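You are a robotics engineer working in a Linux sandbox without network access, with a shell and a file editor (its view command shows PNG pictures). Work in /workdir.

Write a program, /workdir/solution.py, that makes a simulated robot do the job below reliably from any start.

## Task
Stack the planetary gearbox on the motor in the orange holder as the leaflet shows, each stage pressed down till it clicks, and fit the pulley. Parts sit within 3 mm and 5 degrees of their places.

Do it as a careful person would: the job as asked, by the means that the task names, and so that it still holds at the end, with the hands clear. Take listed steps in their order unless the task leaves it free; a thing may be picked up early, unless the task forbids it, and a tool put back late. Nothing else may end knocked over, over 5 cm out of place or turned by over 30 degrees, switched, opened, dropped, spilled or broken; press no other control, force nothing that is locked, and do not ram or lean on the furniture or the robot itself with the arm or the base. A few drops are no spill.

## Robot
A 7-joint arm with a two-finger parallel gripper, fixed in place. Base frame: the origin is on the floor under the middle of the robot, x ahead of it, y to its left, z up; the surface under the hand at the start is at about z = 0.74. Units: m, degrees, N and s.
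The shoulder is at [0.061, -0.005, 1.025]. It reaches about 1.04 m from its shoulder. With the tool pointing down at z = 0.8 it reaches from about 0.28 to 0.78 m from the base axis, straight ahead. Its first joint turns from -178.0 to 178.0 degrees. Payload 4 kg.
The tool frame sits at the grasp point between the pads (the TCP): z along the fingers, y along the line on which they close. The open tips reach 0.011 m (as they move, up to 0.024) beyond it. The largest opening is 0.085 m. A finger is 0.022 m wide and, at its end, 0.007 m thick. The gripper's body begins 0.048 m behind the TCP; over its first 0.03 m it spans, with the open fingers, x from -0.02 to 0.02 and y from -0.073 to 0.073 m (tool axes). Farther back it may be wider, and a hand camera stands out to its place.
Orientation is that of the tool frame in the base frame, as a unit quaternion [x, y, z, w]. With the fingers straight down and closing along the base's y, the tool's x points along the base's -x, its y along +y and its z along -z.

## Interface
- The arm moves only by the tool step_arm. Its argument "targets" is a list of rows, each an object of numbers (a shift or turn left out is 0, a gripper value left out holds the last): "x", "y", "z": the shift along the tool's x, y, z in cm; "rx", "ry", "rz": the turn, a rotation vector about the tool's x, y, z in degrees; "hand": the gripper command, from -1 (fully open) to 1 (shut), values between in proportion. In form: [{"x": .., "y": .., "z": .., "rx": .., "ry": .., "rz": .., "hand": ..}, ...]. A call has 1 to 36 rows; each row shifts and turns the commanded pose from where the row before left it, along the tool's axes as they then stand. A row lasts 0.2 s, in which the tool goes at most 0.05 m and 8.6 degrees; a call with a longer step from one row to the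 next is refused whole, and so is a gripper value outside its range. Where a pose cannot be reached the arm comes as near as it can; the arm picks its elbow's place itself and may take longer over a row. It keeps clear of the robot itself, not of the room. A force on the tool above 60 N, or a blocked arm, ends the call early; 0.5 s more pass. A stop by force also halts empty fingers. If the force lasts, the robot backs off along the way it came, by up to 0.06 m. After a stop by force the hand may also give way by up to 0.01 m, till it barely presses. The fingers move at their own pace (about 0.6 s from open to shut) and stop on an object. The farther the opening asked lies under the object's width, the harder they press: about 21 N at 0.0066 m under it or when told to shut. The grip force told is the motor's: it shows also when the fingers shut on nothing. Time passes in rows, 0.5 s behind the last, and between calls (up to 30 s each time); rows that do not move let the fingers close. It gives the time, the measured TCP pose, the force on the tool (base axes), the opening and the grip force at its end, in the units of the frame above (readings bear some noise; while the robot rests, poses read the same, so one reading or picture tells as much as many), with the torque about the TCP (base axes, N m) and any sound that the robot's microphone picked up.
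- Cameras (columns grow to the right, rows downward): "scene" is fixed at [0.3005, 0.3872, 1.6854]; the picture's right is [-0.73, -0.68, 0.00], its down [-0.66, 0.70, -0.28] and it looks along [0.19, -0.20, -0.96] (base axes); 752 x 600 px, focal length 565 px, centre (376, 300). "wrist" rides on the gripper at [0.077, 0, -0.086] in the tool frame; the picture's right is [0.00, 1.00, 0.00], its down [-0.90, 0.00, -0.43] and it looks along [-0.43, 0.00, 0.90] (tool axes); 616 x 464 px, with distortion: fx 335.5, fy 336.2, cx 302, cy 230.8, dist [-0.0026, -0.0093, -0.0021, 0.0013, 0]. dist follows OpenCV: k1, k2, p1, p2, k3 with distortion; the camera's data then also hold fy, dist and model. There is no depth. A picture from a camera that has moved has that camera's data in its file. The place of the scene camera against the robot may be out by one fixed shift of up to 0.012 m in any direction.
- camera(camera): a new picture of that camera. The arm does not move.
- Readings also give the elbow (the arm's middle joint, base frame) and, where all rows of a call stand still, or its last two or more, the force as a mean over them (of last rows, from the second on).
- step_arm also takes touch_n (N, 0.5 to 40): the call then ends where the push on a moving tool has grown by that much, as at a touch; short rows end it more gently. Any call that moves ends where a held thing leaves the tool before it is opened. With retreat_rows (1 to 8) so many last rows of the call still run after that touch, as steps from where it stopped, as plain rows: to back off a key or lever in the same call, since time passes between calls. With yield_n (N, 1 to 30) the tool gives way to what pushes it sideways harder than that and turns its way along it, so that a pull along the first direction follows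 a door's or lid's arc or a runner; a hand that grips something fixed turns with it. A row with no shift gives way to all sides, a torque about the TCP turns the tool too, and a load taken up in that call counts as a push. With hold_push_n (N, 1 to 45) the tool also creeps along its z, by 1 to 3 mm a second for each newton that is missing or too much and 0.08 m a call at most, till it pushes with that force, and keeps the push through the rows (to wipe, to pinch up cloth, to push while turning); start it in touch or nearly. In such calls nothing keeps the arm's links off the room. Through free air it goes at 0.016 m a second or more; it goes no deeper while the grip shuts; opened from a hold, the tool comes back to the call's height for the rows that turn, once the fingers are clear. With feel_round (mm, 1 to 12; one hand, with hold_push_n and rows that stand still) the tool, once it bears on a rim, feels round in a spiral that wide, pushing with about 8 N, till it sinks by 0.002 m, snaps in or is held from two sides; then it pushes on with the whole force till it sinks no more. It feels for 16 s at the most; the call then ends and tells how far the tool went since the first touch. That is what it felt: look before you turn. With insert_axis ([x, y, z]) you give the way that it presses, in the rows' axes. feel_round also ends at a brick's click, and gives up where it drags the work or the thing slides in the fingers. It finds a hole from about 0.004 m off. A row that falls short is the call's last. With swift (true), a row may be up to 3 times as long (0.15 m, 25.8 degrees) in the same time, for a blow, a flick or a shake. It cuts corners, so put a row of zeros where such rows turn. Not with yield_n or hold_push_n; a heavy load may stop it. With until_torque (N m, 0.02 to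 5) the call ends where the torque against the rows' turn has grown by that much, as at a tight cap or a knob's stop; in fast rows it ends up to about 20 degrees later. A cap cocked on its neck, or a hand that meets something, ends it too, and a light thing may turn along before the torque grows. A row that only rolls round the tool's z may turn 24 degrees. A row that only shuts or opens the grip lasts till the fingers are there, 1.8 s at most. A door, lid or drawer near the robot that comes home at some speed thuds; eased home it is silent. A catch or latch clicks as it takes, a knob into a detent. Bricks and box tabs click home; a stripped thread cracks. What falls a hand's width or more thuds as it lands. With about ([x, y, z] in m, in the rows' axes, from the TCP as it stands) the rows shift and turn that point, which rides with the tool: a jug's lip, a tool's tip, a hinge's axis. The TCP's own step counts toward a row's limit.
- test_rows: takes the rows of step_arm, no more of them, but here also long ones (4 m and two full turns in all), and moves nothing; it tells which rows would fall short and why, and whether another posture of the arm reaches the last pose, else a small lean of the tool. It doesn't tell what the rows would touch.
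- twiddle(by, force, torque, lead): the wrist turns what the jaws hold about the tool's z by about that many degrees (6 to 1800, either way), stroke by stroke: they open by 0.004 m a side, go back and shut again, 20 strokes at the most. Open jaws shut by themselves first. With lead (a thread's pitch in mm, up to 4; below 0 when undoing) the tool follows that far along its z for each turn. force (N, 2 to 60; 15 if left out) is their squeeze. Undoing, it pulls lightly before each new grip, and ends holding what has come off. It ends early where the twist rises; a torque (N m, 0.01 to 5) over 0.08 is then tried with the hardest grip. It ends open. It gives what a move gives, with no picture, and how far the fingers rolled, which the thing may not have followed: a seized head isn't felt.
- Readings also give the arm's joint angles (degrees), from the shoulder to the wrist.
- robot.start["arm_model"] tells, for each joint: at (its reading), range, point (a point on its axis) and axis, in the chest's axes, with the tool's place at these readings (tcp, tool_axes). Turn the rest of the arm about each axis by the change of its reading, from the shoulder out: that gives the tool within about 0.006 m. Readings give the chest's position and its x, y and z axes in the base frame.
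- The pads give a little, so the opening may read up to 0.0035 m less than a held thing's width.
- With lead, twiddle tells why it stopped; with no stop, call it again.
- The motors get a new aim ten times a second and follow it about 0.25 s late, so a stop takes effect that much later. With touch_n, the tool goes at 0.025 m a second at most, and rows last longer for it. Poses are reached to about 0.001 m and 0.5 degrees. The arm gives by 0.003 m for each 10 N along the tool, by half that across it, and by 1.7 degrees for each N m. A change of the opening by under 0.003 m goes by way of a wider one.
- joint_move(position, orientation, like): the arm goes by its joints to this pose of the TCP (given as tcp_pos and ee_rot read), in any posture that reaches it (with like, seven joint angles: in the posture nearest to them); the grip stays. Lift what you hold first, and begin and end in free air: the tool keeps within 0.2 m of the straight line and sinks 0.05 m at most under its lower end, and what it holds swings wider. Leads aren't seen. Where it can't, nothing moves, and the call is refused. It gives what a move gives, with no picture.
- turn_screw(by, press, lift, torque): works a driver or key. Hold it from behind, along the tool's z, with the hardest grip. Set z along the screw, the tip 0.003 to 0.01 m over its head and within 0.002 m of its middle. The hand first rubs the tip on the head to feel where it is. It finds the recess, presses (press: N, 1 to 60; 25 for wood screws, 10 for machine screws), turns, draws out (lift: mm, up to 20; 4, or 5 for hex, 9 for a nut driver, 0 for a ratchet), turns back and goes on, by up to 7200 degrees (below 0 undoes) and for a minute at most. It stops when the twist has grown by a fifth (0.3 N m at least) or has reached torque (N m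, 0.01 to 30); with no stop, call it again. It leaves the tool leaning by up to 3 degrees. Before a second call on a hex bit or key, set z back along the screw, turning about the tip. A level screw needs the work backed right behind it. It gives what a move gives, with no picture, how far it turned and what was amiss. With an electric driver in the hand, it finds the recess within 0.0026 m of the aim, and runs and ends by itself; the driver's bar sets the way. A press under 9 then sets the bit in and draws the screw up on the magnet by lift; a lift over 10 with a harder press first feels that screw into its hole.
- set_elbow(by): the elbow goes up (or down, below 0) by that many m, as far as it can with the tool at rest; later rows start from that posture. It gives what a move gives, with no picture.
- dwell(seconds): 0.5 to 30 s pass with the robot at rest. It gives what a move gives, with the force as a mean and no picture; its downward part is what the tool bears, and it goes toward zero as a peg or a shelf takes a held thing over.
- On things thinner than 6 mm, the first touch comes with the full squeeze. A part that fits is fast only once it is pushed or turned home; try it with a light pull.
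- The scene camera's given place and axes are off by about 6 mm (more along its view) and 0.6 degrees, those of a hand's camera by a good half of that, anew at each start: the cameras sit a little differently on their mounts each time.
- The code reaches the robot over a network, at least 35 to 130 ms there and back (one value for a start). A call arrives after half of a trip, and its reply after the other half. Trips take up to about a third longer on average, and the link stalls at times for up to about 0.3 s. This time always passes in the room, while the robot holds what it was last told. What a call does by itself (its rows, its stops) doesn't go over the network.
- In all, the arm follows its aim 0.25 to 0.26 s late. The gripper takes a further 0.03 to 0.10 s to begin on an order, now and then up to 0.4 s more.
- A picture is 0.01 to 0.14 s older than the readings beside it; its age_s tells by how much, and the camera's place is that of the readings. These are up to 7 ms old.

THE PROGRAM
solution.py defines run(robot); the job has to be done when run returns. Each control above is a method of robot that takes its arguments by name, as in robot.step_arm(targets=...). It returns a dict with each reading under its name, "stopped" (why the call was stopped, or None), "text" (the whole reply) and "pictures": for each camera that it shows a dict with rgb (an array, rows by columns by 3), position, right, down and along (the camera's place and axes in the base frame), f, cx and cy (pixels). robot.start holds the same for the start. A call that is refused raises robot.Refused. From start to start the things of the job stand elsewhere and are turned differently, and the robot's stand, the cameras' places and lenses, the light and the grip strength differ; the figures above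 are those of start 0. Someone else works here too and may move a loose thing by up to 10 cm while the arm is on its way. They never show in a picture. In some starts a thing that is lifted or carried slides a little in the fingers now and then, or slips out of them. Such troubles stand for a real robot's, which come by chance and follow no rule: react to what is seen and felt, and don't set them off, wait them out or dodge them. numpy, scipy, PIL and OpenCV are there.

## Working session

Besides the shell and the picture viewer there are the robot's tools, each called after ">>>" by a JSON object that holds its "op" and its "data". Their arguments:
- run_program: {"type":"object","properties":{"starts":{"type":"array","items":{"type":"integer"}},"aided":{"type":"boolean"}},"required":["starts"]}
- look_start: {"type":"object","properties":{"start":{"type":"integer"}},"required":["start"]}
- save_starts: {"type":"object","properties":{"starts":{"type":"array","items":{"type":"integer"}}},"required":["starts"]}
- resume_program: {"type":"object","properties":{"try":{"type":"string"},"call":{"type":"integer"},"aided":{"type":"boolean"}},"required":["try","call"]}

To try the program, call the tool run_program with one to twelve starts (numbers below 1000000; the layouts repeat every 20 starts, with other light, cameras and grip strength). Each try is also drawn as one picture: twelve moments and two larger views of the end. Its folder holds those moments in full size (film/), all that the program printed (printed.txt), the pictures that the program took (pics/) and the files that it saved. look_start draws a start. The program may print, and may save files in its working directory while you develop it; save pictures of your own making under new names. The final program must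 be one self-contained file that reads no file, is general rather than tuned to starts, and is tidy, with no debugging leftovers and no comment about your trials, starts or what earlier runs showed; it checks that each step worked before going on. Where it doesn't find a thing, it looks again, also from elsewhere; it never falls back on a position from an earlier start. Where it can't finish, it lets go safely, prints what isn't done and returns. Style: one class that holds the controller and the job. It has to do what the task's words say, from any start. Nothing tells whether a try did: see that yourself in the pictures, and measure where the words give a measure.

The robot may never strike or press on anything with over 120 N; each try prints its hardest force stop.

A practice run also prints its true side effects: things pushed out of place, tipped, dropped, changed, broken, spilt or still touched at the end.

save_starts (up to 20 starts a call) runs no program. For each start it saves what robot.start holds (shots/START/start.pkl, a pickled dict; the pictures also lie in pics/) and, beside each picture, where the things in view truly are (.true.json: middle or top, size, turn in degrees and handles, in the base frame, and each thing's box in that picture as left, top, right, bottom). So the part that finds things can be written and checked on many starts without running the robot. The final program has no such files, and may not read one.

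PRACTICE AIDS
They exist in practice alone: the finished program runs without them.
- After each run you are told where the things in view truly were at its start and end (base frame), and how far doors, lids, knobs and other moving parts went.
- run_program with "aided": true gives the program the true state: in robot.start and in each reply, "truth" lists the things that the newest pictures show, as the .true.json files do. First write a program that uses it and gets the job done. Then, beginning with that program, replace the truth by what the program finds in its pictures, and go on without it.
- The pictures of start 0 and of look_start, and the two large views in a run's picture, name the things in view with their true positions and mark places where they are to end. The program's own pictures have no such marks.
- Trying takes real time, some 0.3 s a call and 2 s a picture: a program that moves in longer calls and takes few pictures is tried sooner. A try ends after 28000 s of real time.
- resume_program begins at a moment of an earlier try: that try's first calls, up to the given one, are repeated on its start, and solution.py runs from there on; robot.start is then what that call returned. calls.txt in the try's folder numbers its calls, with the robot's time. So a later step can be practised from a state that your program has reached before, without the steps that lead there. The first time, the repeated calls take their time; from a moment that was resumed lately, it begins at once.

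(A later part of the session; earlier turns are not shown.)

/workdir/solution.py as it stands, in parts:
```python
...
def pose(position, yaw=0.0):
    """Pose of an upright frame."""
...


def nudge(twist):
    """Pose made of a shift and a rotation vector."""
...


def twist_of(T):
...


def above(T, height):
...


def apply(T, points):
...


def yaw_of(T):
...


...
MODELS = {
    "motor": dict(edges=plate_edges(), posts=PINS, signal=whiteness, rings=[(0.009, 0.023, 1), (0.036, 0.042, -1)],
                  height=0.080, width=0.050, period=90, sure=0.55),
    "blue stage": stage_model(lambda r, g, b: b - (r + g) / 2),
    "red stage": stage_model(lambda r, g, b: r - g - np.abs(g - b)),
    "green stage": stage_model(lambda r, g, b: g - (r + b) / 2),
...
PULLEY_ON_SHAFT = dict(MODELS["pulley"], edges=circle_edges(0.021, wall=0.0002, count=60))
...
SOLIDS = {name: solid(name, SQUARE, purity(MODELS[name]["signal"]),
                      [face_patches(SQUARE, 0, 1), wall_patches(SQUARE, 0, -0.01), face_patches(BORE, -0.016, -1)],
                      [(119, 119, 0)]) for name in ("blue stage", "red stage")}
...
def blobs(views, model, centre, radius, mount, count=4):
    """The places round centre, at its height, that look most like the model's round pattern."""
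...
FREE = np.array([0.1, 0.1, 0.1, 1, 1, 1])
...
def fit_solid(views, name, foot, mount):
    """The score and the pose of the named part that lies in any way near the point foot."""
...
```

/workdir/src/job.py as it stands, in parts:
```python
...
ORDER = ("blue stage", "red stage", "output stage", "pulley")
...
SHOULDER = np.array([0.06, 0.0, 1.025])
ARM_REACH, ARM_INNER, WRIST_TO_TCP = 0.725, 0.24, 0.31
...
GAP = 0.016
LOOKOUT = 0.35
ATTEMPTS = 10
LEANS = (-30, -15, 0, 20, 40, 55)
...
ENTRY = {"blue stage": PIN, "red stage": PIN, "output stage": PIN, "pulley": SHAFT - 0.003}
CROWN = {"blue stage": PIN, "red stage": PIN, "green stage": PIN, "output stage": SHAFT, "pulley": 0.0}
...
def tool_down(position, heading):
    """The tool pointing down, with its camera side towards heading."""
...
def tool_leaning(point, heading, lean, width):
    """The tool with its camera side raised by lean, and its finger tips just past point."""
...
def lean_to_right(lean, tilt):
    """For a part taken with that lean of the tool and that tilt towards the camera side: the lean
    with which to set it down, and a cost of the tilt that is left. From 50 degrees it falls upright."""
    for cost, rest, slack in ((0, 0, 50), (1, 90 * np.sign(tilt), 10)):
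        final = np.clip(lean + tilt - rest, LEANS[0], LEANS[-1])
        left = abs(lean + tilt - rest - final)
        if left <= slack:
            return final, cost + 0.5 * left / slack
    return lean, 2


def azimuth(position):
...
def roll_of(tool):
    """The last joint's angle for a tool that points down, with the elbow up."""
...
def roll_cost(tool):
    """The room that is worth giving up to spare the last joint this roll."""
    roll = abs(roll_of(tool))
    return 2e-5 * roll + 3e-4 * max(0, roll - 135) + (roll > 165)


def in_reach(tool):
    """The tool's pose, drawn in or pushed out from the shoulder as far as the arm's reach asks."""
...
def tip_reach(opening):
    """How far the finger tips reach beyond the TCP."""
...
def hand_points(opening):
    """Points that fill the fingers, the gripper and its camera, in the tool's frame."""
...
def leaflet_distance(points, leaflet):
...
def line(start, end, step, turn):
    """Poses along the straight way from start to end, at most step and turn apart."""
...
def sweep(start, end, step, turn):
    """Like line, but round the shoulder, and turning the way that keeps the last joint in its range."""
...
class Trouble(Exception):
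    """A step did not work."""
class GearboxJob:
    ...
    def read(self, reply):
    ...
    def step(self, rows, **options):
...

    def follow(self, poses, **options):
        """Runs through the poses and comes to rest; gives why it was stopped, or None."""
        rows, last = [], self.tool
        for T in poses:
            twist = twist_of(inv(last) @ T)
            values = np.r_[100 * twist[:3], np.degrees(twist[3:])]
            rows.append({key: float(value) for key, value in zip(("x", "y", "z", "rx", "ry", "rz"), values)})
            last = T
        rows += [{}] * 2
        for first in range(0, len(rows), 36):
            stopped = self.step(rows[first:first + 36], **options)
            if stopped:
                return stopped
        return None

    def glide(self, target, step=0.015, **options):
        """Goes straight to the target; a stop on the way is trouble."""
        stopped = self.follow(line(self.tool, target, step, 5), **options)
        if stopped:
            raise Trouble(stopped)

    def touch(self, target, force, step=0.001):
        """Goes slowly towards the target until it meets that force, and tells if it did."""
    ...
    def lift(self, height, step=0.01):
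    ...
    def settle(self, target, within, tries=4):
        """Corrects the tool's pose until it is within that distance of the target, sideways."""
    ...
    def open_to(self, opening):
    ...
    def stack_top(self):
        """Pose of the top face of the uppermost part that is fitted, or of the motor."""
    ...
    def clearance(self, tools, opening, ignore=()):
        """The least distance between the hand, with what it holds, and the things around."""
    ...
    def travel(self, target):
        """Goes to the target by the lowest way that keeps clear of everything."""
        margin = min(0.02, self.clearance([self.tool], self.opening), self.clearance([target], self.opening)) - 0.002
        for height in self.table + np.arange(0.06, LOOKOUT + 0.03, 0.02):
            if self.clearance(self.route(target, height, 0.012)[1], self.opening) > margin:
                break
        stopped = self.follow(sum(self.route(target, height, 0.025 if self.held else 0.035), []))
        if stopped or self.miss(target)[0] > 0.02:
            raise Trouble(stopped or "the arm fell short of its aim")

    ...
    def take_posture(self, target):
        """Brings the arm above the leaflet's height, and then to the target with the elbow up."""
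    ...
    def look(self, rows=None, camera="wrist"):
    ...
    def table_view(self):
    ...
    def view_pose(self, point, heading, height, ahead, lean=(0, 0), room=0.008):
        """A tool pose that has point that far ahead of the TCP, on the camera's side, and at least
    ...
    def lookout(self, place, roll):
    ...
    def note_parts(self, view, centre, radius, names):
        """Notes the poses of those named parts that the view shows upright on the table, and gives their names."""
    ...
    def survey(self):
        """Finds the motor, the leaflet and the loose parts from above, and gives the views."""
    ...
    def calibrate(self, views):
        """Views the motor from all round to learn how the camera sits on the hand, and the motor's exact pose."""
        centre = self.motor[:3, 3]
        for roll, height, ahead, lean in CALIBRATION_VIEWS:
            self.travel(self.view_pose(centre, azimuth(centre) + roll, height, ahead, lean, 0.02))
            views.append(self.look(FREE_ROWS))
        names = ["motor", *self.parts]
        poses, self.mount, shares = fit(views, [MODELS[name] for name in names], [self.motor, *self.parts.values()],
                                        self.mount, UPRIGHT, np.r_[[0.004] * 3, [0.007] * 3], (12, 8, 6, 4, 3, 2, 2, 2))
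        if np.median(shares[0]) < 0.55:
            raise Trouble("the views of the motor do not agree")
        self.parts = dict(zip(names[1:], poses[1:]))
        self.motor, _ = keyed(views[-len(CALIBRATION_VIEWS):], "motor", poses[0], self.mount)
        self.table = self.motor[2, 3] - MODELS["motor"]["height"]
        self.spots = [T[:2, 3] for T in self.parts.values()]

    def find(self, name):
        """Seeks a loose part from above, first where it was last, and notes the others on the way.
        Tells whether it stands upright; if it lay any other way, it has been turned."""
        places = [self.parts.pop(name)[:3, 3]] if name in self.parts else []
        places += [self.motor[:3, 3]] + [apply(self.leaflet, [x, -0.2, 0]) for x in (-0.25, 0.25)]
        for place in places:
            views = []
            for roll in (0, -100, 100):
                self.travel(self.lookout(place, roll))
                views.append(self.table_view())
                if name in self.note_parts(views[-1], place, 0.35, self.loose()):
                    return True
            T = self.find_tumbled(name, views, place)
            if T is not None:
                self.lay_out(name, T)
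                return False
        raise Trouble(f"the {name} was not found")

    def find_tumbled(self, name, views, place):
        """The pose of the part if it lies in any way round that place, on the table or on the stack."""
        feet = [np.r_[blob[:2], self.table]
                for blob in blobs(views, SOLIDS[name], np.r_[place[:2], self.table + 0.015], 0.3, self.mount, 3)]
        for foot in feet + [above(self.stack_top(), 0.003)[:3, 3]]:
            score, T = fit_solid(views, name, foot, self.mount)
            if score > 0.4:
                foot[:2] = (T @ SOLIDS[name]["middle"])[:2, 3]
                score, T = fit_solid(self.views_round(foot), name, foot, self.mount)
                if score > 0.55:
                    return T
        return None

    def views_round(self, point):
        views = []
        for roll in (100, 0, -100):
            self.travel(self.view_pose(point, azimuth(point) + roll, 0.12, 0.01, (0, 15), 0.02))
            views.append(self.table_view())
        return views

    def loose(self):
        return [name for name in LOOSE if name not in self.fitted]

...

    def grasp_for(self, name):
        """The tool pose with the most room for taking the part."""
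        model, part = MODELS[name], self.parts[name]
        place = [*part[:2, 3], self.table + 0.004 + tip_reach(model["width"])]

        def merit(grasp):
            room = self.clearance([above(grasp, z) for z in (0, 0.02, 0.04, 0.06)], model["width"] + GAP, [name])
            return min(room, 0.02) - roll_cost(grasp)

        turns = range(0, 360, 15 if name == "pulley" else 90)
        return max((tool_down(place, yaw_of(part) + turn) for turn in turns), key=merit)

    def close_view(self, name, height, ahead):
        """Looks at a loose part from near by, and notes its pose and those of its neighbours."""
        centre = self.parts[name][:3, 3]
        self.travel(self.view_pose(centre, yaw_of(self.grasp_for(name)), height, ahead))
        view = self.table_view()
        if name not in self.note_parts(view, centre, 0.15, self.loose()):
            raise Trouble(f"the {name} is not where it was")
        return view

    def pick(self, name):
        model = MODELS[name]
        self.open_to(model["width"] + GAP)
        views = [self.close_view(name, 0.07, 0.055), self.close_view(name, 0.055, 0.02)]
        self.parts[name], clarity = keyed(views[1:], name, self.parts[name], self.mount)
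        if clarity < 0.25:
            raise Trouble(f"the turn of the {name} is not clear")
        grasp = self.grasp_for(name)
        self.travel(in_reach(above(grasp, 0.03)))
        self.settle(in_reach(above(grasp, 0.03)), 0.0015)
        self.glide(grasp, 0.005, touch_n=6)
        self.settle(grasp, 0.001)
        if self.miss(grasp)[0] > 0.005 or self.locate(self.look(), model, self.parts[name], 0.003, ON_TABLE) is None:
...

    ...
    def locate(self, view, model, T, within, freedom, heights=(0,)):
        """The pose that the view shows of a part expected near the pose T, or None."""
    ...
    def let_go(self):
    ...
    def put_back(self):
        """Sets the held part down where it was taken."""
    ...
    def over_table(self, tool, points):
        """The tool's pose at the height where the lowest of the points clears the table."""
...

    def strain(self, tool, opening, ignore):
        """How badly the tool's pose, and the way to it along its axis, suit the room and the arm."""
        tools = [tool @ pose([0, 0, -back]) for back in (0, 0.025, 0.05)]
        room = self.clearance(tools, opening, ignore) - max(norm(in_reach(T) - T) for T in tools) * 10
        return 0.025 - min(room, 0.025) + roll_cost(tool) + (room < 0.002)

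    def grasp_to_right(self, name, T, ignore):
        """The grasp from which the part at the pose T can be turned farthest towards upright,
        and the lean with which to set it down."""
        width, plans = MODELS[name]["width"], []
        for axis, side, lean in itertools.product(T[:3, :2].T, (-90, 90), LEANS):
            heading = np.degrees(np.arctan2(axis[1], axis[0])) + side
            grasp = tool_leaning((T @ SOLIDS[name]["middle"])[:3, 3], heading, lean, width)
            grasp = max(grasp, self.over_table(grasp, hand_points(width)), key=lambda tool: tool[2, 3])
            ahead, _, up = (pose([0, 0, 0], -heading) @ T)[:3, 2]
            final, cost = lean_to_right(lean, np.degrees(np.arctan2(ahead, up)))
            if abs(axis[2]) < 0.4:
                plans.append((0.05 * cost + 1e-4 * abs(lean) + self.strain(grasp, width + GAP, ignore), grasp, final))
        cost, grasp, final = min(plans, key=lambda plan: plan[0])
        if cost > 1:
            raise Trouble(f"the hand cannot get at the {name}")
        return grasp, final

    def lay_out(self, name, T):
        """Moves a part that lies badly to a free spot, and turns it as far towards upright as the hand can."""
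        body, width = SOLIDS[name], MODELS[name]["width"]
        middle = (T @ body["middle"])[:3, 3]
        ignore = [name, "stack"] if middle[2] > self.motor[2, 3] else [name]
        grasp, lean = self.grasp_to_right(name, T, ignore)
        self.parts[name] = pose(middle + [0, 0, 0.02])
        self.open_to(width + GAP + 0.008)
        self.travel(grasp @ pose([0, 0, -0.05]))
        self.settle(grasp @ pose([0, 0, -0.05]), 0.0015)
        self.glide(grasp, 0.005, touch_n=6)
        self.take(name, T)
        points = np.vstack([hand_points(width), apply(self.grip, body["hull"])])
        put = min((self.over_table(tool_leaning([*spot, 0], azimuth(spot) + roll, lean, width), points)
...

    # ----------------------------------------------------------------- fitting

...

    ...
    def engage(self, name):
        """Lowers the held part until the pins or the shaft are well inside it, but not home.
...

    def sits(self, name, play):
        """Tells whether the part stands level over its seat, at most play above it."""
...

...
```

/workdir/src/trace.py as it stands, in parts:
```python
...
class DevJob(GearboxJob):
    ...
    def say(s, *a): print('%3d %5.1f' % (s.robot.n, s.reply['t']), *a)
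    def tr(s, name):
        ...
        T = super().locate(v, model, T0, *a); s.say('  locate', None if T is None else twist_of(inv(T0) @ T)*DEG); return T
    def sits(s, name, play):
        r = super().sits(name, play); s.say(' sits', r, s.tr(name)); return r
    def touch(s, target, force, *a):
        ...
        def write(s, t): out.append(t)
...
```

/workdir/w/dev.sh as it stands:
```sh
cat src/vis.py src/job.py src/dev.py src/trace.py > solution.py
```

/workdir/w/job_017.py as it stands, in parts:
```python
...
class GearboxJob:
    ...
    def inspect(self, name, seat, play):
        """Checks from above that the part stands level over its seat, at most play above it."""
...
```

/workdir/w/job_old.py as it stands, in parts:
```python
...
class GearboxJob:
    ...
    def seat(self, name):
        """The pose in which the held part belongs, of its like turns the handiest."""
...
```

```bash
cd /workdir && cut -c1-400 runs/019_start12/trace.txt; python3 - <<'E'
import pickle
s=pickle.load(open('shots/12/start.pkl','rb'))
print(s['arm_model'])
E
```

```text
  7  15.9 survey [-57.1, 17.9, -30.6, 79.3, 9.1, 85.1, 41.8] ['blue stage', 'red stage', 'output stage', 'pulley', 'green stage']
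 21  42.9 calib [ 3.07  0.85  3.24  2.52  0.02 -0.56] 0.73989 [ 403.75 -247.69] 45.2 ([0.403, -0.248, 0.785], -135.0, 0)
Trace 0.335 -125 -30 ['stopped', 'text', 'every row is in reach', 'truth', 'pictures'] 
 every row is in reach None
Trace 0.335 0 55 ['stopped', 'text', 'would fall short', 'truth', 'pictures'] 
 would fall short: row 14, 15, 16, 17, 18 (row 14: joint 4, 7 at its end (1 is at the shoulder); short by 0.012 m and 9.0 degrees; no clear posture reaches the last pose from here) None
Trace 0.5 0 55 ['stopped', 'text', 'every row is in reach', 'truth', 'pictures'] 
 every row is in reach None
Trace 0.75 0 -30 ['stopped', 'text', 'would fall short', 'truth', 'pictures'] 
 would fall short: row 11, 12, 13, 14, 15 (row 11: joint 4 at its end (1 is at the shoulder); short by 0.026 m and 10.0 degrees; no clear posture reaches the last pose from here) None
Trace 0.5 170 0 ['stopped', 'text', 'every row is in reach', 'truth', 'pictures'] 
 every row is in reach None
Trace 0.5 120 55 ['stopped', 'text', 'every row is in reach', 'truth', 'pictures'] 
 every row is in reach None
{'at': [-46.72, 14.34, 0.31, 82.12, -0.08, 83.55, -132.97], 'range': [[-175.0, 175.0], [-126.0, 126.0], [-175.0, 175.0], [2.0, 145.0], [-175.0, 175.0], [-117.0, 117.0], [-175.0, 175.0]], 'point': [[0.06, 0.0, -0.1284], [0.0561, -0.0037, 0.0], [0.0872, -0.046, 0.2038], [0.1276, -0.0796, 0.4076], [0.2734, -0.2268, 0.3842], [0.3453, -0.3037, 0.3722], [0.3454, -0.3035, 0.2048]], 'axis': [[0.0, 0.0, 1.0], [0.728, 0.6856, 0.0], [-0.1698, 0.1803, -0.9688], [0.7316, 0.6817, -0.0014], [-0.6773, 0.7271, 0.1126], [0.7317, 0.6816, 0.0001], [0.0001, -0.0002, 1.0]], 'slides': [False, False, False, False, False, False, False], 'tcp': [0.3454, -0.3035, 0.0627], 'tool_axes': [[-1.0, 0.0001, 0.0001], [0.0001, 1.0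, 0.0002], [-0.0001, 0.0002, -1.0]]}
```

```bash
cd /workdir && python3 - <<'E'
s=open('src/job.py').read()
def rep(a,b):
    global s
    assert s.count(a)==1,(s.count(a),a)
    s=s.replace(a,b)
def between(a,b,new):
    global s
    i=s.index(a); k=s.index(b,i)
    s=s[:i]+new+s[k:]
between("    def follow(self","    def glide(",'''    def rows_through(self, poses):
        twists = [twist_of(inv(a) @ b) for a, b in zip([self.tool, *poses], poses)]
        return [dict(zip(("x", "y", "z", "rx", "ry", "rz"), np.r_[100 * twist[:3], np.degrees(twist[3:])].tolist()))
                for twist in twists]

    def follow(self, poses, **options):
        """Runs through the poses and comes to rest; gives why it was stopped, or None."""
        rows = self.rows_through(poses) + [{}] * 2
        for first in range(0, len(rows), 36):
            stopped = self.step(rows[first:first + 36], **options)
            if stopped:
                return stopped
        return None

    def reachable(self, target):
        rows = self.rows_through(sweep(self.tool, target, 0.06, 15))
        return "fall short" not in self.robot.test_rows(targets=rows)["text"]

''')
rep("np.arange(0.06, LOOKOUT + 0.03, 0.02)","np.arange(0.07, LOOKOUT + 0.03, 0.02)")
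between("    def find(self, name):","    def loose(self):",'''    def find(self, name):
        """Seeks a loose part from above, first where it was last, and notes the others on the way.
        Tells whether it stands upright; if it lay any other way, it has been turned."""
        places = [self.parts.pop(name)[:3, 3]] if name in self.parts else []
        places += [self.motor[:3, 3]] + [apply(self.leaflet, [x, -0.2, 0]) for x in (-0.22, 0.22)]
        self.take_posture(self.lookout(places[0], 0))
        for place in places:
            views = []
            for roll in (0, -100, 100):
                self.travel(self.lookout(place, roll))
                views.append(self.table_view())
                if name in self.note_parts(views[-1], place, 0.35, self.loose()):
                    return True
            T = self.find_tumbled(name, views, place)
            if T is not None:
                self.lay_out(name, T)
                return False
        raise Trouble(f"the {name} was not found")

    def find_tumbled(self, name, views, place):
        """The pose of the part if it lies in any way round that place, on the table or on the stack."""
        others = [T[:2, 3] for T in (self.motor, *self.parts.values())]
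        feet = [np.r_[blob[:2], self.table]
                for blob in blobs(views, SOLIDS[name], np.r_[place[:2], self.table + 0.015], 0.3, self.mount, 12)
                if norm(others - blob[:2], axis=1).min() > 0.025 and leaflet_distance(blob, self.leaflet) > 0][:5]
        if name != "pulley":
            feet.append(above(self.stack_top(), 0.003)[:3, 3])
        found = [(*fit_solid(views, name, foot, self.mount), foot[2]) for foot in feet]
        for score, T, floor in sorted(found, key=lambda item: -item[0]):
            if score > 0.45:
                foot = np.r_[(T @ SOLIDS[name]["middle"])[:2, 3], floor]
                score, T = fit_solid(self.views_round(foot), name, foot, self.mount)
                if score > 0.6:
                    return T
        return None

    def views_round(self, point):
        """Slanting views of a point from three sides."""
        views = []
        for heading in azimuth(point) + np.array([110, 0, -110]):
            self.travel(self.view_pose(apply(pose(point, heading), [0, 0.11, 0]), heading, 0.14, 0.03, room=0.02))
            views.append(self.table_view())
        return views

''')
between("    def grasp_for(self","    def close_view(",'''    def strain(self, tool, opening, ignore):
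        """How badly the tool's pose, and the way to it along its axis, suit the room and the arm:
        over 1 where it cannot be done."""
        tools = [tool @ pose([0, 0, -back]) for back in (0, 0.02, 0.04, 0.06)]
        room = self.clearance(tools, opening, ignore) - 10 * max(norm(in_reach(T) - T) for T in tools[:3])
        return 0.02 - min(room, 0.02) + roll_cost(tool) + (room < 0.001)

    def grasp_for(self, name):
        """The tool pose with the most room for taking the upright part."""
        width, part = MODELS[name]["width"], self.parts[name]
        place = [*part[:2, 3], self.table + 0.004 + tip_reach(width)]
        return min((tool_down(place, yaw_of(part) + turn) for turn in range(0, 360, 15 if name == "pulley" else 90)),
                   key=lambda grasp: self.strain(grasp, width + GAP, [name]))

''')
rep('''        grasp = self.grasp_for(name)
        self.travel(''','''        grasp = self.grasp_for(name)
        if self.strain(grasp, model["width"] + GAP, [name]) > 1:
            self.lay_out(name, self.parts[name])
            raise Trouble(f"the {name} had to be moved out of a tight place")
        self.travel(''')
between("    def strain(self, tool, opening, ignore):\n        \"\"\"How badly the tool's pose, and the way to it along its axis, suit the room and the arm.\"\"\"","    def grasp_to_right","")
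rep('''                plans.append((0.05 * cost + 1e-4 * abs(lean) + self.strain(grasp, width + GAP, ignore), grasp, final))
        cost, grasp, final = min(plans, key=lambda plan: plan[0])
        if cost > 1:
            raise Trouble(f"the hand cannot get at the {name}")
        return grasp, final
''','''                plans.append((0.05 * cost + 1e-4 * abs(lean) + self.strain(grasp, width + GAP, ignore), grasp, final))
        for cost, grasp, final in sorted(plans, key=lambda plan: plan[0]):
            if cost < 1 and self.reachable(grasp):
                return grasp, final
        raise Trouble(f"the hand cannot get at the {name}")

    def free_spot(self, lean):
        """The tool pose with the most room for setting the held part down with that lean, or else with less."""
        width = MODELS[self.held]["width"]
        points = np.vstack([hand_points(width), apply(self.grip, SOLIDS[self.held]["hull"])])
        for share in (1, 0.5, 0):
            puts = [self.over_table(tool_leaning([*spot, 0], azimuth(spot) + roll, share * lean, width), points)
                    for spot in self.spots for roll in range(-120, 121, 30)]
            costs = [self.strain(put, width + GAP, []) + 0.02 * norm((put - self.tool)[:3, 3]) for put in puts]
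            for k in np.argsort(costs):
                if costs[k] < 1 and self.reachable(puts[k]):
                    return puts[k]
        raise Trouble(f"there is no room to set the {self.held} down")
''')
between("        points = np.vstack([hand_points(width), apply(self.grip, body[\"hull\"])])","    # ----------------------------------------------------------------- fitting",'''        self.home = self.free_spot(lean) @ self.grip
        self.put_back()
        self.glide(self.tool @ pose([0, 0, -0.05]))

''')
rep('''        body, width = SOLIDS[name], MODELS[name]["width"]
        middle = (T @ body["middle"])[:3, 3]
''','''        middle = (T @ SOLIDS[name]["middle"])[:3, 3]
''')
rep("self.open_to(width + GAP + 0.008)",'self.open_to(MODELS[name]["width"] + GAP + 0.006)')
rep('''    roll = abs(roll_of(tool))
    return 2e-5 * roll''','''    roll = abs(roll_of(tool))
    return (2e-5 + 1e-4 * abs(tool[2, 0])) * roll''')
s=s[:s.index("    def sits(self")]+'''    def inspect(self, name, play):
        """The part's pose if it stands level over its seat, at most play above it; else None."""
        self.open_to(MODELS[name]["width"] + GAP)
        model = PULLEY_ON_SHAFT if name == "pulley" else MODELS[name]
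        for height, ahead in ((0.04, 0), (0.05, 0.03)):
            self.glide(self.view_pose(self.seat[:3, 3], yaw_of(self.tool), max(CROWN[name], play) + height, ahead, room=0))
            T = self.locate(self.look(), model, self.seat, 0.002, FREE, np.arange(0, play, 0.001))
            if T is not None:
                off = twist_of(inv(self.seat) @ T)
                if norm(off[:2]) < 0.003 and abs(off[2]) < play and np.degrees(norm(off[3:5])) < 5:
                    return T
        return None

    def press(self, name, T):
        """Presses the part at the pose T with the finger tips, and tells if it went home: a stage
        in its middle, till it clicks; the pulley on both sides of the shaft."""
        self.open_to(0.018 if name == "pulley" else 0)
        home = tool_down(above(self.seat, CROWN[name] + tip_reach(self.opening))[:3, 3], yaw_of(self.tool))
        self.settle(above(home, max(T[2, 3] - self.seat[2, 3], 0.005 * (name == "pulley")) + 0.006), 0.0015)
        for force in (8, 15, 25):
            self.touch(above(home, -0.012), force)
            seated = self.tool[2, 3] - home[2, 3] < 0.002 and (name == "pulley" or "snap" in self.sounds)
            if seated:
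                break
        self.lift(0.015)
        return seated

    def fetch(self, name):
        """Brings the part from the table and lets go of it on the pins or the shaft."""
        self.seat = None
        if (self.lost or name not in self.parts) and not any(self.find(name) for _ in range(4)):
            raise Trouble(f"the {name} does not come upright")
        self.pick(name)
        self.engage(name)
        self.let_go()

    def fit_part(self, name):
        """Does what is left to do for the part, from wherever it is. A stage that has clicked is never gripped."""
        play = ENTRY[name] + 0.003 if name == "pulley" else 0.005
        T = None if self.seat is None else self.inspect(name, play)
        if T is None and "snap" not in self.sounds:
            self.fetch(name)
            T = self.inspect(name, play)
        if T is None:
            raise Trouble(f"the {name} is not over its seat")
        if not self.press(name, T):
            if "snap" not in self.sounds:
                self.lay_out(name, T)
            raise Trouble(f"the {name} did not go home")
        if self.inspect(name, 0.003) is None:
            raise Trouble(f"the {name} is not on its seat")
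        self.fitted.append(name)
        self.seat, self.lost = None, False
        self.sounds = [sound for sound in self.sounds if sound != "snap"]

    # --------------------------------------------------------------------- job

    def free_hand(self):
        """Sets down what the hand still holds, and draws it back."""
        name, self.lost = self.held, True
        if name and abs(self.opening - MODELS[name]["width"]) < 0.004:
            self.lift(0.03)
            self.put_back()
        elif name:
            self.parts[name] = pose([*self.tool[:2, 3], self.table + MODELS[name]["height"]])
            self.let_go()
        self.glide(in_reach(self.tool @ pose([0, 0, -0.05])))

    def insist(self, action, attempts):
        """Tries the action until it works, freeing the hand in between; tells whether it worked."""
        for attempt in range(attempts):
            try:
                if attempt:
                    self.free_hand()
                action()
                return True
            except (Trouble, self.robot.Refused) as trouble:
                print(f"Trouble: {trouble}")
        return False

    def run(self):
        if self.insist(lambda: self.calibrate(self.survey()), 3):
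            self.lost = False
            for name in ORDER:
                if not self.insist(lambda: self.fit_part(name), ATTEMPTS):
                    break
        self.insist(self.free_hand, 3)
        if "pop" in self.sounds:
            print("Not sure: a latch was heard to let go.")
        missing = [name for name in ORDER if name not in self.fitted]
        print("Not fitted: " + ", ".join(missing) if missing else "The gearbox is stacked and the pulley is fitted.")
'''
open('src/job.py','w').write(s)
t=open('src/trace.py').read()
t=t.replace("def sits(s, name, play):\n        r = super().sits(name, play); s.say(' sits', r, s.tr(name)); return r","def inspect(s, name, play):\n        r = super().inspect(name, play); s.say(' inspect', r is not None, s.tr(name)); return r")
open('src/trace.py','w').write(t)
E
cat > src/exp5.py <<'E'
def MAIN(j):
    """tumble parts on purpose and recover them"""
    j.calibrate(j.survey())
    g = globals(); keep = g['lean_to_right']
    for name, goal in [('red stage', 180), ('output stage', 126), ('pulley', 90), ('blue stage', 180), ('output stage', 90)]:
        try:
            if not any(j.find(name) for _ in range(3)): continue
            def wrong(lean, tilt):
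                if abs(tilt) < 45: return (55, 0) if lean == -30 else (-30, 0) if lean == 55 else (lean, 10)
                want = lean - np.sign(tilt) * (50 if goal > 150 else 30); f = np.clip(want, -30, 55)
                return f, abs(want - f) / 10
            g['lean_to_right'] = wrong
            j.say('== tumble', name, goal)
            j.lay_out(name, j.parts[name])
            if goal > 90: j.find(name)
            g['lean_to_right'] = keep
            j.say('== recover')
            for k in range(4):
                if j.find(name): break
        except Trouble as t:
            g['lean_to_right'] = keep
            print('Trouble', t)
            try: j.free_hand()
            except Trouble as t: print('Trouble', t)
E
sh w/dev.sh; cat src/exp5.py >> solution.py; python3 -c "import solution"
```

```text
(no output)
```

>>> {"op": "run_program", "data": {"starts": [0,1,12,14], "aided": true}}

```text
start 0: the program ran to its end; ended at 841 s after 306 calls; force stops 0; side effects: none; picture: runs/020_start0/film.png
truly, at the start (base frame, m): toothed pulley middle [0.502, 0.463, 0.749], turned -52.0 degrees; blue gear stage middle [0.518, 0.229, 0.753], turned -140.0 degrees; red gear stage middle [0.511, 0.054, 0.753], turned -124.0 degrees; output stage middle [0.592, -0.02, 0.764], turned -177.0 degrees
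truly, at the end (base frame, m): toothed pulley middle [0.499, 0.464, 0.749], turned 175.0 degrees; blue gear stage middle [0.512, 0.231, 0.753], turned -93.0 degrees; red gear stage middle [0.51, 0.054, 0.753], turned -113.0 degrees; arm motor middle [0.61, 0.259, 0.785], turned -91.0 degrees; planetary gearbox leaflet middle [0.791, 0.227, 0.873], turned -90.0 degrees; green gear stage middle [0.525, 0.385, 0.753], turned -98.0 degrees; cordless driver middle [1.033, 0.188, 0.768], turned 90.0 degrees
misses 0 layouts 13 sounds []
Trouble the fingers missed the output stage
Trouble the fingers missed the output stage

start 1: the program ran to its end; ended at 890 s after 328 calls; force stops 0; side effects: none; picture: runs/020_start1/film.png
truly, at the start (base frame, m): toothed pulley middle [0.562, -0.127, 0.749], turned 158.0 degrees; blue gear stage middle [0.568, 0.013, 0.753], turned 24.0 degrees; red gear stage middle [0.281, -0.257, 0.753], turned -67.0 degrees; output stage middle [0.189, -0.371, 0.764], turned -122.0 degrees; arm motor middle [0.438, -0.212, 0.785], turned -135.0 degrees
truly, at the end (base frame, m): toothed pulley middle [0.195, -0.369, 0.811], turned 81.0 degrees; blue gear stage middle [0.567, 0.014, 0.753], turned -58.0 degrees; red gear stage middle [0.285, -0.255, 0.753], turned -109.0 degrees; output stage middle [0.176, -0.37, 0.765], turned -101.0 degrees; arm motor middle [0.439, -0.212, 0.785], turned -133.0 degrees; planetary gearbox leaflet middle [0.562, -0.337, 0.873], turned -136.0 degrees; green gear stage middle [0.467, -0.064, 0.753], turned -143.0 degrees; cordless driver middle [0.686, -0.563, 0.768], turned 45.0 degrees
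misses 0 layouts 12 sounds []
Trouble the fingers missed the output stage
Trouble the pulley was not found
Trouble the fingers missed the output stage

start 12: the program ran to its end; ended at 528 s after 191 calls; force stops 0; side effects: none; picture: runs/020_start12/film.png
truly, at the start (base frame, m): toothed pulley middle [0.497, -0.171, 0.749], turned 127.0 degrees; blue gear stage middle [0.486, -0.041, 0.753], turned 107.0 degrees; red gear stage middle [0.335, -0.19, 0.753], turned 19.0 degrees; output stage middle [0.285, -0.346, 0.764], turned 124.0 degrees; arm motor middle [0.403, -0.248, 0.785], turned -135.0 degrees; planetary gearbox leaflet middle [0.47, -0.46, 0.873], turned -136.0 degrees; green gear stage middle [0.431, -0.099, 0.753], turned -143.0 degrees
truly, at the end (base frame, m): toothed pulley middle [0.497, -0.171, 0.749], turned 127.0 degrees; blue gear stage middle [0.486, -0.041, 0.753], turned 107.0 degrees; red gear stage middle [0.334, -0.189, 0.753], turned -124.0 degrees; output stage middle [0.273, -0.346, 0.765], turned -87.0 degrees; planetary gearbox leaflet middle [0.47, -0.46, 0.873], turned -136.0 degrees; arm motor middle [0.403, -0.248, 0.785], turned -135.0 degrees; green gear stage middle [0.431, -0.099, 0.753], turned -143.0 degrees
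misses 0 layouts 7 sounds []
Traceback (most recent call last):

start 14: the program ran to its end; ended at 1096 s after 408 calls; force stops 0; side effects: none; picture: runs/020_start14/film.png
truly, at the start (base frame, m): toothed pulley middle [0.498, 0.297, 0.749], turned -52.0 degrees; blue gear stage middle [0.562, 0.517, 0.753], turned -119.0 degrees; red gear stage middle [0.523, 0.196, 0.753], turned 67.0 degrees; output stage middle [0.601, 0.042, 0.764], turned 78.0 degrees; arm motor middle [0.61, 0.26, 0.785], turned -90.0 degrees; green gear stage middle [0.525, 0.385, 0.753], turned -98.0 degrees
truly, at the end (base frame, m): toothed pulley middle [0.498, 0.297, 0.749], turned 65.0 degrees; blue gear stage middle [0.562, 0.516, 0.753], turned 136.0 degrees; red gear stage middle [0.521, 0.193, 0.753], turned -128.0 degrees; output stage middle [0.59, 0.04, 0.765], turned 95.0 degrees; arm motor middle [0.61, 0.26, 0.785], turned -89.0 degrees; planetary gearbox leaflet middle [0.8, 0.321, 0.873], turned -92.0 degrees; green gear stage middle [0.525, 0.385, 0.753], turned -98.0 degrees
truly, parts that move: wood screw turns from 0 (shut) to 3240 (open) degrees: 0 at the start, 0 to 0 on the way, 0 at the end
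misses 0 layouts 17 sounds []
Trouble the fingers missed the output stage
Trouble the fingers missed the output stage
```

```bash
cd /workdir && for s in 0 1 12 14; do echo == $s; cut -c1-170 runs/020_start$s/trace.txt | grep -v "touch\|take\| put \|found True\|survey\|calib\|found False" ; done
```

```text
== 0
 25  58.6 == tumble red stage 180
 25  58.6 LAY OUT red stage [509.15  54.11 752.97] 0 ([0.511, 0.054, 0.753], -124.0, 0) []
 26  58.6   grasp roll 48 lean -30 -> 55
 51 134.0 LAY OUT red stage [509.92  54.82 764.41] 90 ([0.509, 0.055, 0.765], -23.0, 90) [(0.47, 0), (0.86, 90), (0.17, 168)]
 52 134.0   grasp roll -31 lean 0 -> 50
 62 159.2 == recover
 76 204.6 LAY OUT red stage [495.25  40.2  753.73] 168 ([0.496, 0.04, 0.753], 34.0, 168) [(0.2, 0), (0.2, 90), (0.77, 168)]
 77 204.6   grasp roll 117 lean -30 -> 52
102 283.8 LAY OUT red stage [510.12  55.78 764.41] 90 ([0.513, 0.055, 0.765], -55.0, 90) [(0.42, 0), (0.74, 90), (0.21, 168)]
103 283.8   grasp roll 29 lean -30 -> 55
121 332.5 == tumble output stage 126
121 332.5 LAY OUT output stage [591.22 -20.06 763.51] 0 ([0.592, -0.02, 0.764], -177.0, 0) [(0.42, 0), (0.74, 90), (0.21, 168)]
122 332.5   grasp roll -84 lean -30 -> 55
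Trouble the fingers missed the output stage
127 347.0 RECOVER 0.0849 [591.9 -27.9 766.4]
132 357.4 == tumble pulley 90
132 357.4 LAY OUT pulley [501.23 463.39 748.39] 0 ([0.502, 0.463, 0.749], -52.0, 0) [(0.42, 0), (0.74, 90), (0.21, 168)]
133 357.4   grasp roll -129 lean -30 -> 55
143 385.7 == recover
157 430.4 LAY OUT pulley [502.6  461.86 760.26] 90 ([0.504, 0.462, 0.761], 47.0, 90) [(0.68, 0), (0.82, 90)]
159 430.4   grasp roll 90 lean -15 -> 55
178 480.1 == tumble blue stage 180
178 480.1 LAY OUT blue stage [516.9  229.42 753.  ] 0 ([0.518, 0.229, 0.753], -140.0, 0) [(0.68, 0), (0.82, 90)]
179 480.1   grasp roll -78 lean 55 -> -30
204 556.1 LAY OUT blue stage [519.22 229.56 764.41] 90 ([0.518, 0.23, 0.765], 56.0, 90) [(0.38, 0), (0.75, 90), (0.21, 168)]
205 556.1   grasp roll -58 lean 0 -> 50
215 582.0 == recover
229 629.6 LAY OUT blue stage [503.29 220.5  753.73] 168 ([0.506, 0.222, 0.753], 144.0, 168) [(0.2, 0), (0.21, 90), (0.65, 168)]
230 629.6   grasp roll 35 lean 55 -> -27
254 708.1 LAY OUT blue stage [513.93 229.92 764.41] 90 ([0.518, 0.229, 0.765], -124.0, 90) [(0.42, 0), (0.76, 90), (0.18, 168)]
255 708.1   grasp roll -61 lean 0 -> 55
273 750.3 == tumble output stage 90
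273 750.3 LAY OUT output stage [625.71 -79.11 763.51] 0 ([0.627, -0.079, 0.764], -176.0, 0) [(0.42, 0), (0.76, 90), (0.18, 168)]
274 750.3   grasp roll 12 lean 55 -> -30
285 778.3 == recover
299 824.8 LAY OUT output stage [608.63 254.12 846.41] 0 ([0.601, -0.026, 0.765], -32.0, 90) [(0.73, 0), (0.37, 90), (0.62, 126)]
300 824.8   grasp roll -27 lean 0 -> 0
Trouble the fingers missed the output stage
305 839.2 RECOVER 0.0851 [608.3 254.9 846.5]
== 1
 25  53.5 == tumble red stage 180
 25  53.5 LAY OUT red stage [ 281.83 -256.4   752.8 ] 0 ([0.281, -0.257, 0.753], -67.0, 0) []
 26  53.5   grasp roll -17 lean -30 -> 55
 51 124.6 LAY OUT red stage [ 283.86 -257.48  764.19] 90 ([0.282, -0.255, 0.765], 71.0, 90) [(0.47, 0), (0.86, 90), (0.17, 168)]
 52 124.6   grasp roll -58 lean 0 -> 50
 63 147.5 == recover
 77 192.5 LAY OUT red stage [ 285.53 -234.28  753.5 ] 168 ([0.286, -0.235, 0.753], 67.0, 168) [(0.2, 0), (0.2, 90), (0.65, 168)]
 78 192.5   grasp roll -61 lean -30 -> 52
102 259.9 LAY OUT red stage [ 284.2  -256.91  764.19] 90 ([0.282, -0.258, 0.765], 71.0, 90) [(0.49, 0), (0.85, 90), (0.19, 168)]
103 259.9   grasp roll -58 lean -15 -> 55
121 301.5 == tumble output stage 126
121 301.5 LAY OUT output stage [ 189.22 -370.39  763.25] 0 ([0.189, -0.371, 0.764], -122.0, 0) [(0.49, 0), (0.85, 90), (0.19, 168)]
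122 301.5   grasp roll 38 lean -30 -> 55
146 379.6 LAY OUT output stage [ 440.68 -222.68  846.19] 0 ([0.176, -0.37, 0.765], -101.0, 90) [(0.76, 0), (0.45, 90), (0.66, 126)]
147 379.6   grasp roll 84 lean -30 -> 55
Trouble the fingers missed the output stage
152 397.5 RECOVER 0.0851 [ 440.7 -213.2  847.1]
157 406.5 == tumble pulley 90
157 406.5 LAY OUT pulley [ 563.28 -127.35  748.17] 0 ([0.562, -0.127, 0.749], 158.0, 0) [(0.76, 0), (0.45, 90), (0.66, 126)]
158 406.5   grasp roll 51 lean -30 -> 55
169 435.5 == recover
Trouble the pulley was not found
207 571.4 RECOVER 0.0585 [ 214.9 -489.2  880.5]
212 582.6 == tumble blue stage 180
212 582.6 LAY OUT blue stage [568.28  13.15 752.8 ] 0 ([0.568, 0.013, 0.753], 24.0, 0) [(0.35, 0), (0.39, 90)]
213 582.6   grasp roll 22 lean -30 -> 55
239 649.5 LAY OUT blue stage [566.18  12.16 764.19] 90 ([0.565, 0.014, 0.765], 151.0, 90) [(0.47, 0), (0.87, 90), (0.18, 168)]
240 649.5   grasp roll -29 lean 0 -> 50
250 673.8 == recover
264 716.4 LAY OUT blue stage [552.47  -0.68 753.5 ] 168 ([0.552, -0.001, 0.753], -153.0, 168) [(0.23, 0), (0.22, 90), (0.78, 168)]
265 716.4   grasp roll 28 lean -30 -> 52
290 786.9 LAY OUT blue stage [568.57  12.05 764.19] 90 ([0.57, 0.012, 0.765], 156.0, 90) [(0.46, 0), (0.86, 90), (0.19, 168)]
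291 786.9   grasp roll -23 lean -30 -> 55
320 873.1 LAY OUT output stage [ 437.87 -215.16  846.19] 0 ([0.176, -0.37, 0.765], -101.0, 90) [(0.67, 0), (0.32, 90), (0.55, 126)]
321 873.1   grasp roll -22 lean 0 -> 0
Trouble the fingers missed the output stage
327 888.1 RECOVER 0.0852 [ 438.2 -215.2  847.9]
== 12
 25  56.8 == tumble red stage 180
 25  56.8 LAY OUT red stage [ 335.47 -189.94  753.29] 0 ([0.335, -0.19, 0.753], 19.0, 0) []
 26  56.8   grasp roll 55 lean 55 -> -30
 51 133.7 LAY OUT red stage [ 337.73 -190.41  764.75] 90 ([0.337, -0.188, 0.765], -94.0, 90) [(0.44, 0), (0.83, 90), (0.17, 168)]
 52 133.7   grasp roll -60 lean 20 -> 55
 63 158.2 == recover
 77 207.1 LAY OUT red stage [ 333.01 -164.62  754.07] 168 ([0.334, -0.165, 0.753], -99.0, 168) [(0.21, 0), (0.21, 90), (0.65, 168)]
 78 207.1   grasp roll 28 lean 0 -> 0
103 277.3 LAY OUT red stage [ 338.42 -195.27  754.07] 168 ([0.337, -0.195, 0.753], -125.0, 168) [(0.2, 0), (0.22, 90), (0.77, 168)]
104 277.3   grasp roll -1 lean 0 -> 0
129 346.7 LAY OUT red stage [ 339.75 -189.    754.07] 168 ([0.337, -0.189, 0.753], -124.0, 180) [(0.16, 0), (0.17, 90), (0.67, 168)]
130 346.7   grasp roll 3 lean 0 -> 0
155 413.8 LAY OUT red stage [ 336.25 -188.84  754.07] 168 ([0.334, -0.189, 0.753], -124.0, 180) [(0.16, 0), (0.18, 90), (0.69, 168)]
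156 413.8   grasp roll 3 lean 0 -> 0
170 444.4 == tumble output stage 126
170 444.4 LAY OUT output stage [ 285.91 -346.38  763.82] 0 ([0.285, -0.346, 0.764], 124.0, 0) [(0.16, 0), (0.18, 90), (0.69, 168)]
171 444.4   grasp roll -89 lean -30 -> 55
Traceback (most recent call last):
  File "solution.py", line 1190, in run
    try: MAIN(j)
         ~~~~^^^
  File "solution.py", line 1212, in MAIN
    if goal > 90: j.find(name)
                  ~~~~~~^^^^^^
  File "solution.py", line 1174, in find
    r = super().find(name); s.say('found', r, name, s.parts[name][:3,3]*1000, s.tr(name)); return r
  File "solution.py", line 809, in find
    T = self.find_tumbled(name, views, place)
  File "solution.py", line 827, in find_tumbled
    score, T = fit_solid(self.views_round(foot), name, foot, self.mount)
                         ~~~~~~~~~~~~~~~~^^^^^^
  File "solution.py", line 836, in views_round
    self.travel(self.view_pose(apply(pose(point, heading), [0, 0.11, 0]), heading, 0.14, 0.03, room=0.02))
    ~~~~~~~~~~~^^^^^^^^^^^^^^^^^^^^^^^^^^^^^^^^^^^^^^^^^^^^^^^^^^^^^^^^^^^^^^^^^^^^^^^^^^^^^^^^^^^^^^^^^^^
  File "solution.py", line 704, in travel
    stopped = self.follow(sum(self.route(target, height, 0.025 if self.held else 0.035), []))
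  File "solution.py", line 629, in follow
    stopped = self.step(rows[first:first + 36], **options)
  File "solution.py", line 618, in step
    return self.read(self.robot.step_arm(targets=rows, **options))["stopped"]
                     ~~~~~~~~~~~~~~~~~~~^^^^^^^^^^^^^^^^^^^^^^^^^
  File "solution.py", line 1125, in f
    r = getattr(s.r, name)(**kw); s.eat(r); s.n += 1
Refused: row 9 steps farther than a row can; nothing moved
== 14
 25  56.5 == tumble red stage 180
 25  56.5 LAY OUT red stage [523.48 195.77 753.29] 0 ([0.523, 0.196, 0.753], 67.0, 0) []
 26  56.5   grasp roll 45 lean 55 -> -30
 52 139.8 LAY OUT red stage [526.03 198.58 764.73] 90 ([0.525, 0.196, 0.765], 83.0, 90) [(0.41, 0), (0.88, 90), (0.18, 168)]
 53 139.8   grasp roll 61 lean 0 -> 50
 63 169.0 == recover
 77 219.8 LAY OUT red stage [513.02 191.94 754.04] 168 ([0.512, 0.192, 0.753], -5.0, 168) [(0.2, 0), (0.22, 90), (0.84, 168)]
 78 219.8   grasp roll -26 lean -30 -> 52
102 294.7 LAY OUT red stage [525.16 197.75 764.73] 90 ([0.525, 0.199, 0.765], 60.0, 90) [(0.5, 0), (0.86, 90), (0.19, 168)]
103 294.7   grasp roll 35 lean 0 -> 55
121 336.4 == tumble output stage 126
121 336.4 LAY OUT output stage [602.45  42.13 763.79] 0 ([0.601, 0.042, 0.764], 78.0, 0) [(0.5, 0), (0.86, 90), (0.19, 168)]
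122 336.4   grasp roll -16 lean -30 -> 55
147 417.6 LAY OUT output stage [613.02 254.54 846.73] 0 ([0.591, 0.041, 0.765], 94.0, 90) [(0.72, 0), (0.35, 90), (0.6, 126)]
148 417.6   grasp roll -17 lean 55 -> -30
Trouble the fingers missed the output stage
154 436.4 RECOVER 0.0853 [599.8 258.  842.7]
159 446.7 == tumble pulley 90
159 446.7 LAY OUT pulley [499.77 297.42 748.71] 0 ([0.498, 0.297, 0.749], -52.0, 0) [(0.72, 0), (0.35, 90), (0.6, 126)]
160 446.7   grasp roll -24 lean 55 -> -30
170 474.5 == recover
184 517.7 LAY OUT pulley [499.02 293.19 760.57] 90 ([0.5, 0.292, 0.761], 4.0, 90) [(0.63, 0), (0.83, 90)]
185 517.7   grasp roll -118 lean 0 -> 55
203 561.1 == tumble blue stage 180
203 561.1 LAY OUT blue stage [563.05 517.46 753.4 ] 0 ([0.562, 0.517, 0.753], -119.0, 0) [(0.63, 0), (0.83, 90)]
205 561.1   grasp roll -75 lean 55 -> -30
231 636.0 LAY OUT blue stage [566.43 516.13 764.73] 90 ([0.563, 0.517, 0.765], 76.0, 90) [(0.45, 0), (0.77, 90), (0.25, 168)]
232 636.0   grasp roll -61 lean 20 -> 55
244 662.3 == recover
258 704.0 LAY OUT blue stage [544.47 499.46 754.04] 168 ([0.544, 0.499, 0.753], 139.0, 168) [(0.18, 0), (0.2, 90), (0.8, 168)]
259 704.0   grasp roll 2 lean 0 -> 0
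283 763.9 LAY OUT blue stage [565.2  516.06 754.04] 168 ([0.564, 0.515, 0.753], 136.0, 168) [(0.18, 0), (0.2, 90), (0.81, 168)]
284 763.9   grasp roll 1 lean 0 -> 0
309 823.9 LAY OUT blue stage [563.78 515.94 754.04] 168 ([0.562, 0.515, 0.753], 136.0, 168) [(0.16, 0), (0.21, 90), (0.8, 168)]
310 823.9   grasp roll 1 lean 0 -> 0
335 884.2 LAY OUT blue stage [563.61 516.06 754.04] 168 ([0.563, 0.516, 0.753], 135.0, 168) [(0.18, 0), (0.19, 90), (0.8, 168)]
336 884.2   grasp roll -1 lean 0 -> 0
361 957.3 LAY OUT output stage [593.1   40.08 764.73] 90 ([0.591, 0.041, 0.765], 94.0, 90) [(0.48, 0), (0.81, 90), (0.65, 126)]
362 957.3   grasp roll 2 lean 55 -> -30
376 994.5 == tumble output stage 90
376 994.5 LAY OUT output stage [604.46  43.54 763.78] 0 ([0.604, 0.043, 0.764], 65.0, 0) [(0.48, 0), (0.81, 90), (0.65, 126)]
377 994.5   grasp roll -29 lean -30 -> 55
387 1020.5 == recover
401 1074.0 LAY OUT output stage [609.6  260.96 846.73] 0 ([0.59, 0.04, 0.765], 95.0, 90) [(0.71, 0), (0.35, 90), (0.6, 126)]
402 1074.0   grasp roll 12 lean 0 -> 0
Trouble the fingers missed the output stage
407 1093.8 RECOVER 0.0854 [610.3 260.1 849.7]
```

```bash
cd /workdir && python3 - <<'E'
s=open('src/job.py').read()
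def rep(a,b):
    global s
    assert s.count(a)==1,(s.count(a),a)
    s=s.replace(a,b)
def between(a,b,new):
    global s
    i=s.index(a); k=s.index(b,i)
    s=s[:i]+new+s[k:]
rep('''        rows = self.rows_through(poses) + [{}] * 2
''','''        poses = [T for a, b in zip([self.tool, *poses], poses) for T in line(a, b, 0.048, 8.4)]
        rows = self.rows_through(poses) + [{}] * 2
''')
rep('''        self.spots = [T[:2, 3] for T in self.parts.values()]
''','''        on_table = [T[:2, 3] for T in poses] + [apply(self.leaflet, [x, 0, 0])[:2] for x in (-0.2, 0.2)]
        self.spots = [(a + b) / 2 for a, b in itertools.combinations_with_replacement(on_table, 2)]
''')
between("    def free_spot(","    def lay_out(",'''    def free_spot(self, lean):
        """The tool pose for setting the held part down with that lean, or else with less, at a spot
        that also leaves room to lean either way in taking it again."""
        width = MODELS[self.held]["width"]
        points = np.vstack([hand_points(width), apply(self.grip, SOLIDS[self.held]["hull"])])
        stands = [(spot, azimuth(spot) + roll) for spot in self.spots for roll in range(-90, 91, 30)]

        def puts(lean):
            return [self.over_table(tool_leaning([*spot, 0], heading, lean, width), points) for spot, heading in stands]

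        def strains(lean):
            return np.array([self.strain(put, width + GAP, []) for put in puts(lean)])

        later = np.minimum(strains(LEANS[0]), 0.05) + np.minimum(strains(LEANS[-1]), 0.05)
        later += [0.03 * norm(spot - self.tool[:2, 3]) for spot, _ in stands]
        for share in (1, 0.5, 0):
            for cost, put in sorted(zip(2 * strains(share * lean) + later, puts(share * lean)), key=lambda item: item[0]):
                if cost < 1 and self.reachable(put):
                    return put
        raise Trouble(f"there is no room to set the {self.held} down")

''')
between("    def find_tumbled(","    def views_round(",'''    def find_tumbled(self, name, views, place):
        """The pose of the part if it lies in any way round that place, on the table or else on the stack."""
        others = [T[:2, 3] for T in (self.motor, *self.parts.values())]
        feet = [np.r_[blob[:2], self.table]
                for blob in blobs(views, SOLIDS[name], np.r_[place[:2], self.table + 0.015], 0.3, self.mount, 12)
                if norm(others - blob[:2], axis=1).min() > 0.025 and norm(blob[:2] - SHOULDER[:2]) > ARM_INNER
                and leaflet_distance(blob, self.leaflet) > 0][:5]
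        found = sorted(((*fit_solid(views, name, foot, self.mount), self.table) for foot in feet), key=lambda item: -item[0])
        if name != "pulley" and norm(place[:2] - self.motor[:2, 3]) < 0.06:
            foot = above(self.stack_top(), 0.003)[:3, 3]
            found.append((*fit_solid(views, name, foot, self.mount), foot[2]))
        for score, T, floor in found:
            if score > 0.45:
                foot = np.r_[(T @ SOLIDS[name]["middle"])[:2, 3], floor]
                score, T = fit_solid(self.views_round(foot), name, foot, self.mount)
                if score > 0.58:
                    return T
        return None

''')
rep("(1, 90 * np.sign(tilt), 10))","(1, 90 * np.sign(tilt), 8))")
open('src/job.py','w').write(s)
E
cat > src/exp7.py <<'E'
def MAIN(j):
    """drop each part once on purpose"""
    rng = np.random.default_rng(int(abs(j.tool[0,3])*1e5))
    dropped = set(); real = j.present
    def present(name):
        real(name)
        if name in dropped: return
        dropped.add(name); kind = rng.integers(3)
        if kind == 0: j.glide(j.tool @ pose([-0.03, 0, 0]) @ nudge(np.r_[0,0,0,rng.normal(0,0.15,2),0]))
        if kind == 1: j.glide(j.tool @ pose([rng.uniform(-0.01, 0.02), 0, 0]))
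        if kind == 2: j.travel(above(j.seat, ENTRY[name] + 0.006) @ pose([*rng.normal(0, 0.002, 2), 0]) @ inv(j.grip))
        j.say('== DROP', name, kind); j.open_to(MODELS[name]['width'] + 0.008); j.step([{}] * 3)
        raise Trouble('dropped on purpose')
    j.present = present
    j.run()
E
sh w/dev.sh; cat src/exp7.py >> solution.py; python3 -c "import solution"
cat > w/sum.sh <<'E'
for d in runs/$1_start*; do echo "== $d"; grep -E "DROP|LAY OUT|Trouble|found|grasp roll|heard|Not |The |Error|inspect False" $d/trace.txt | grep -v "on purpose\|heard: snap$\|found False" | cut -c1-${2:-160}; done
E
```

```text
(no output)
```

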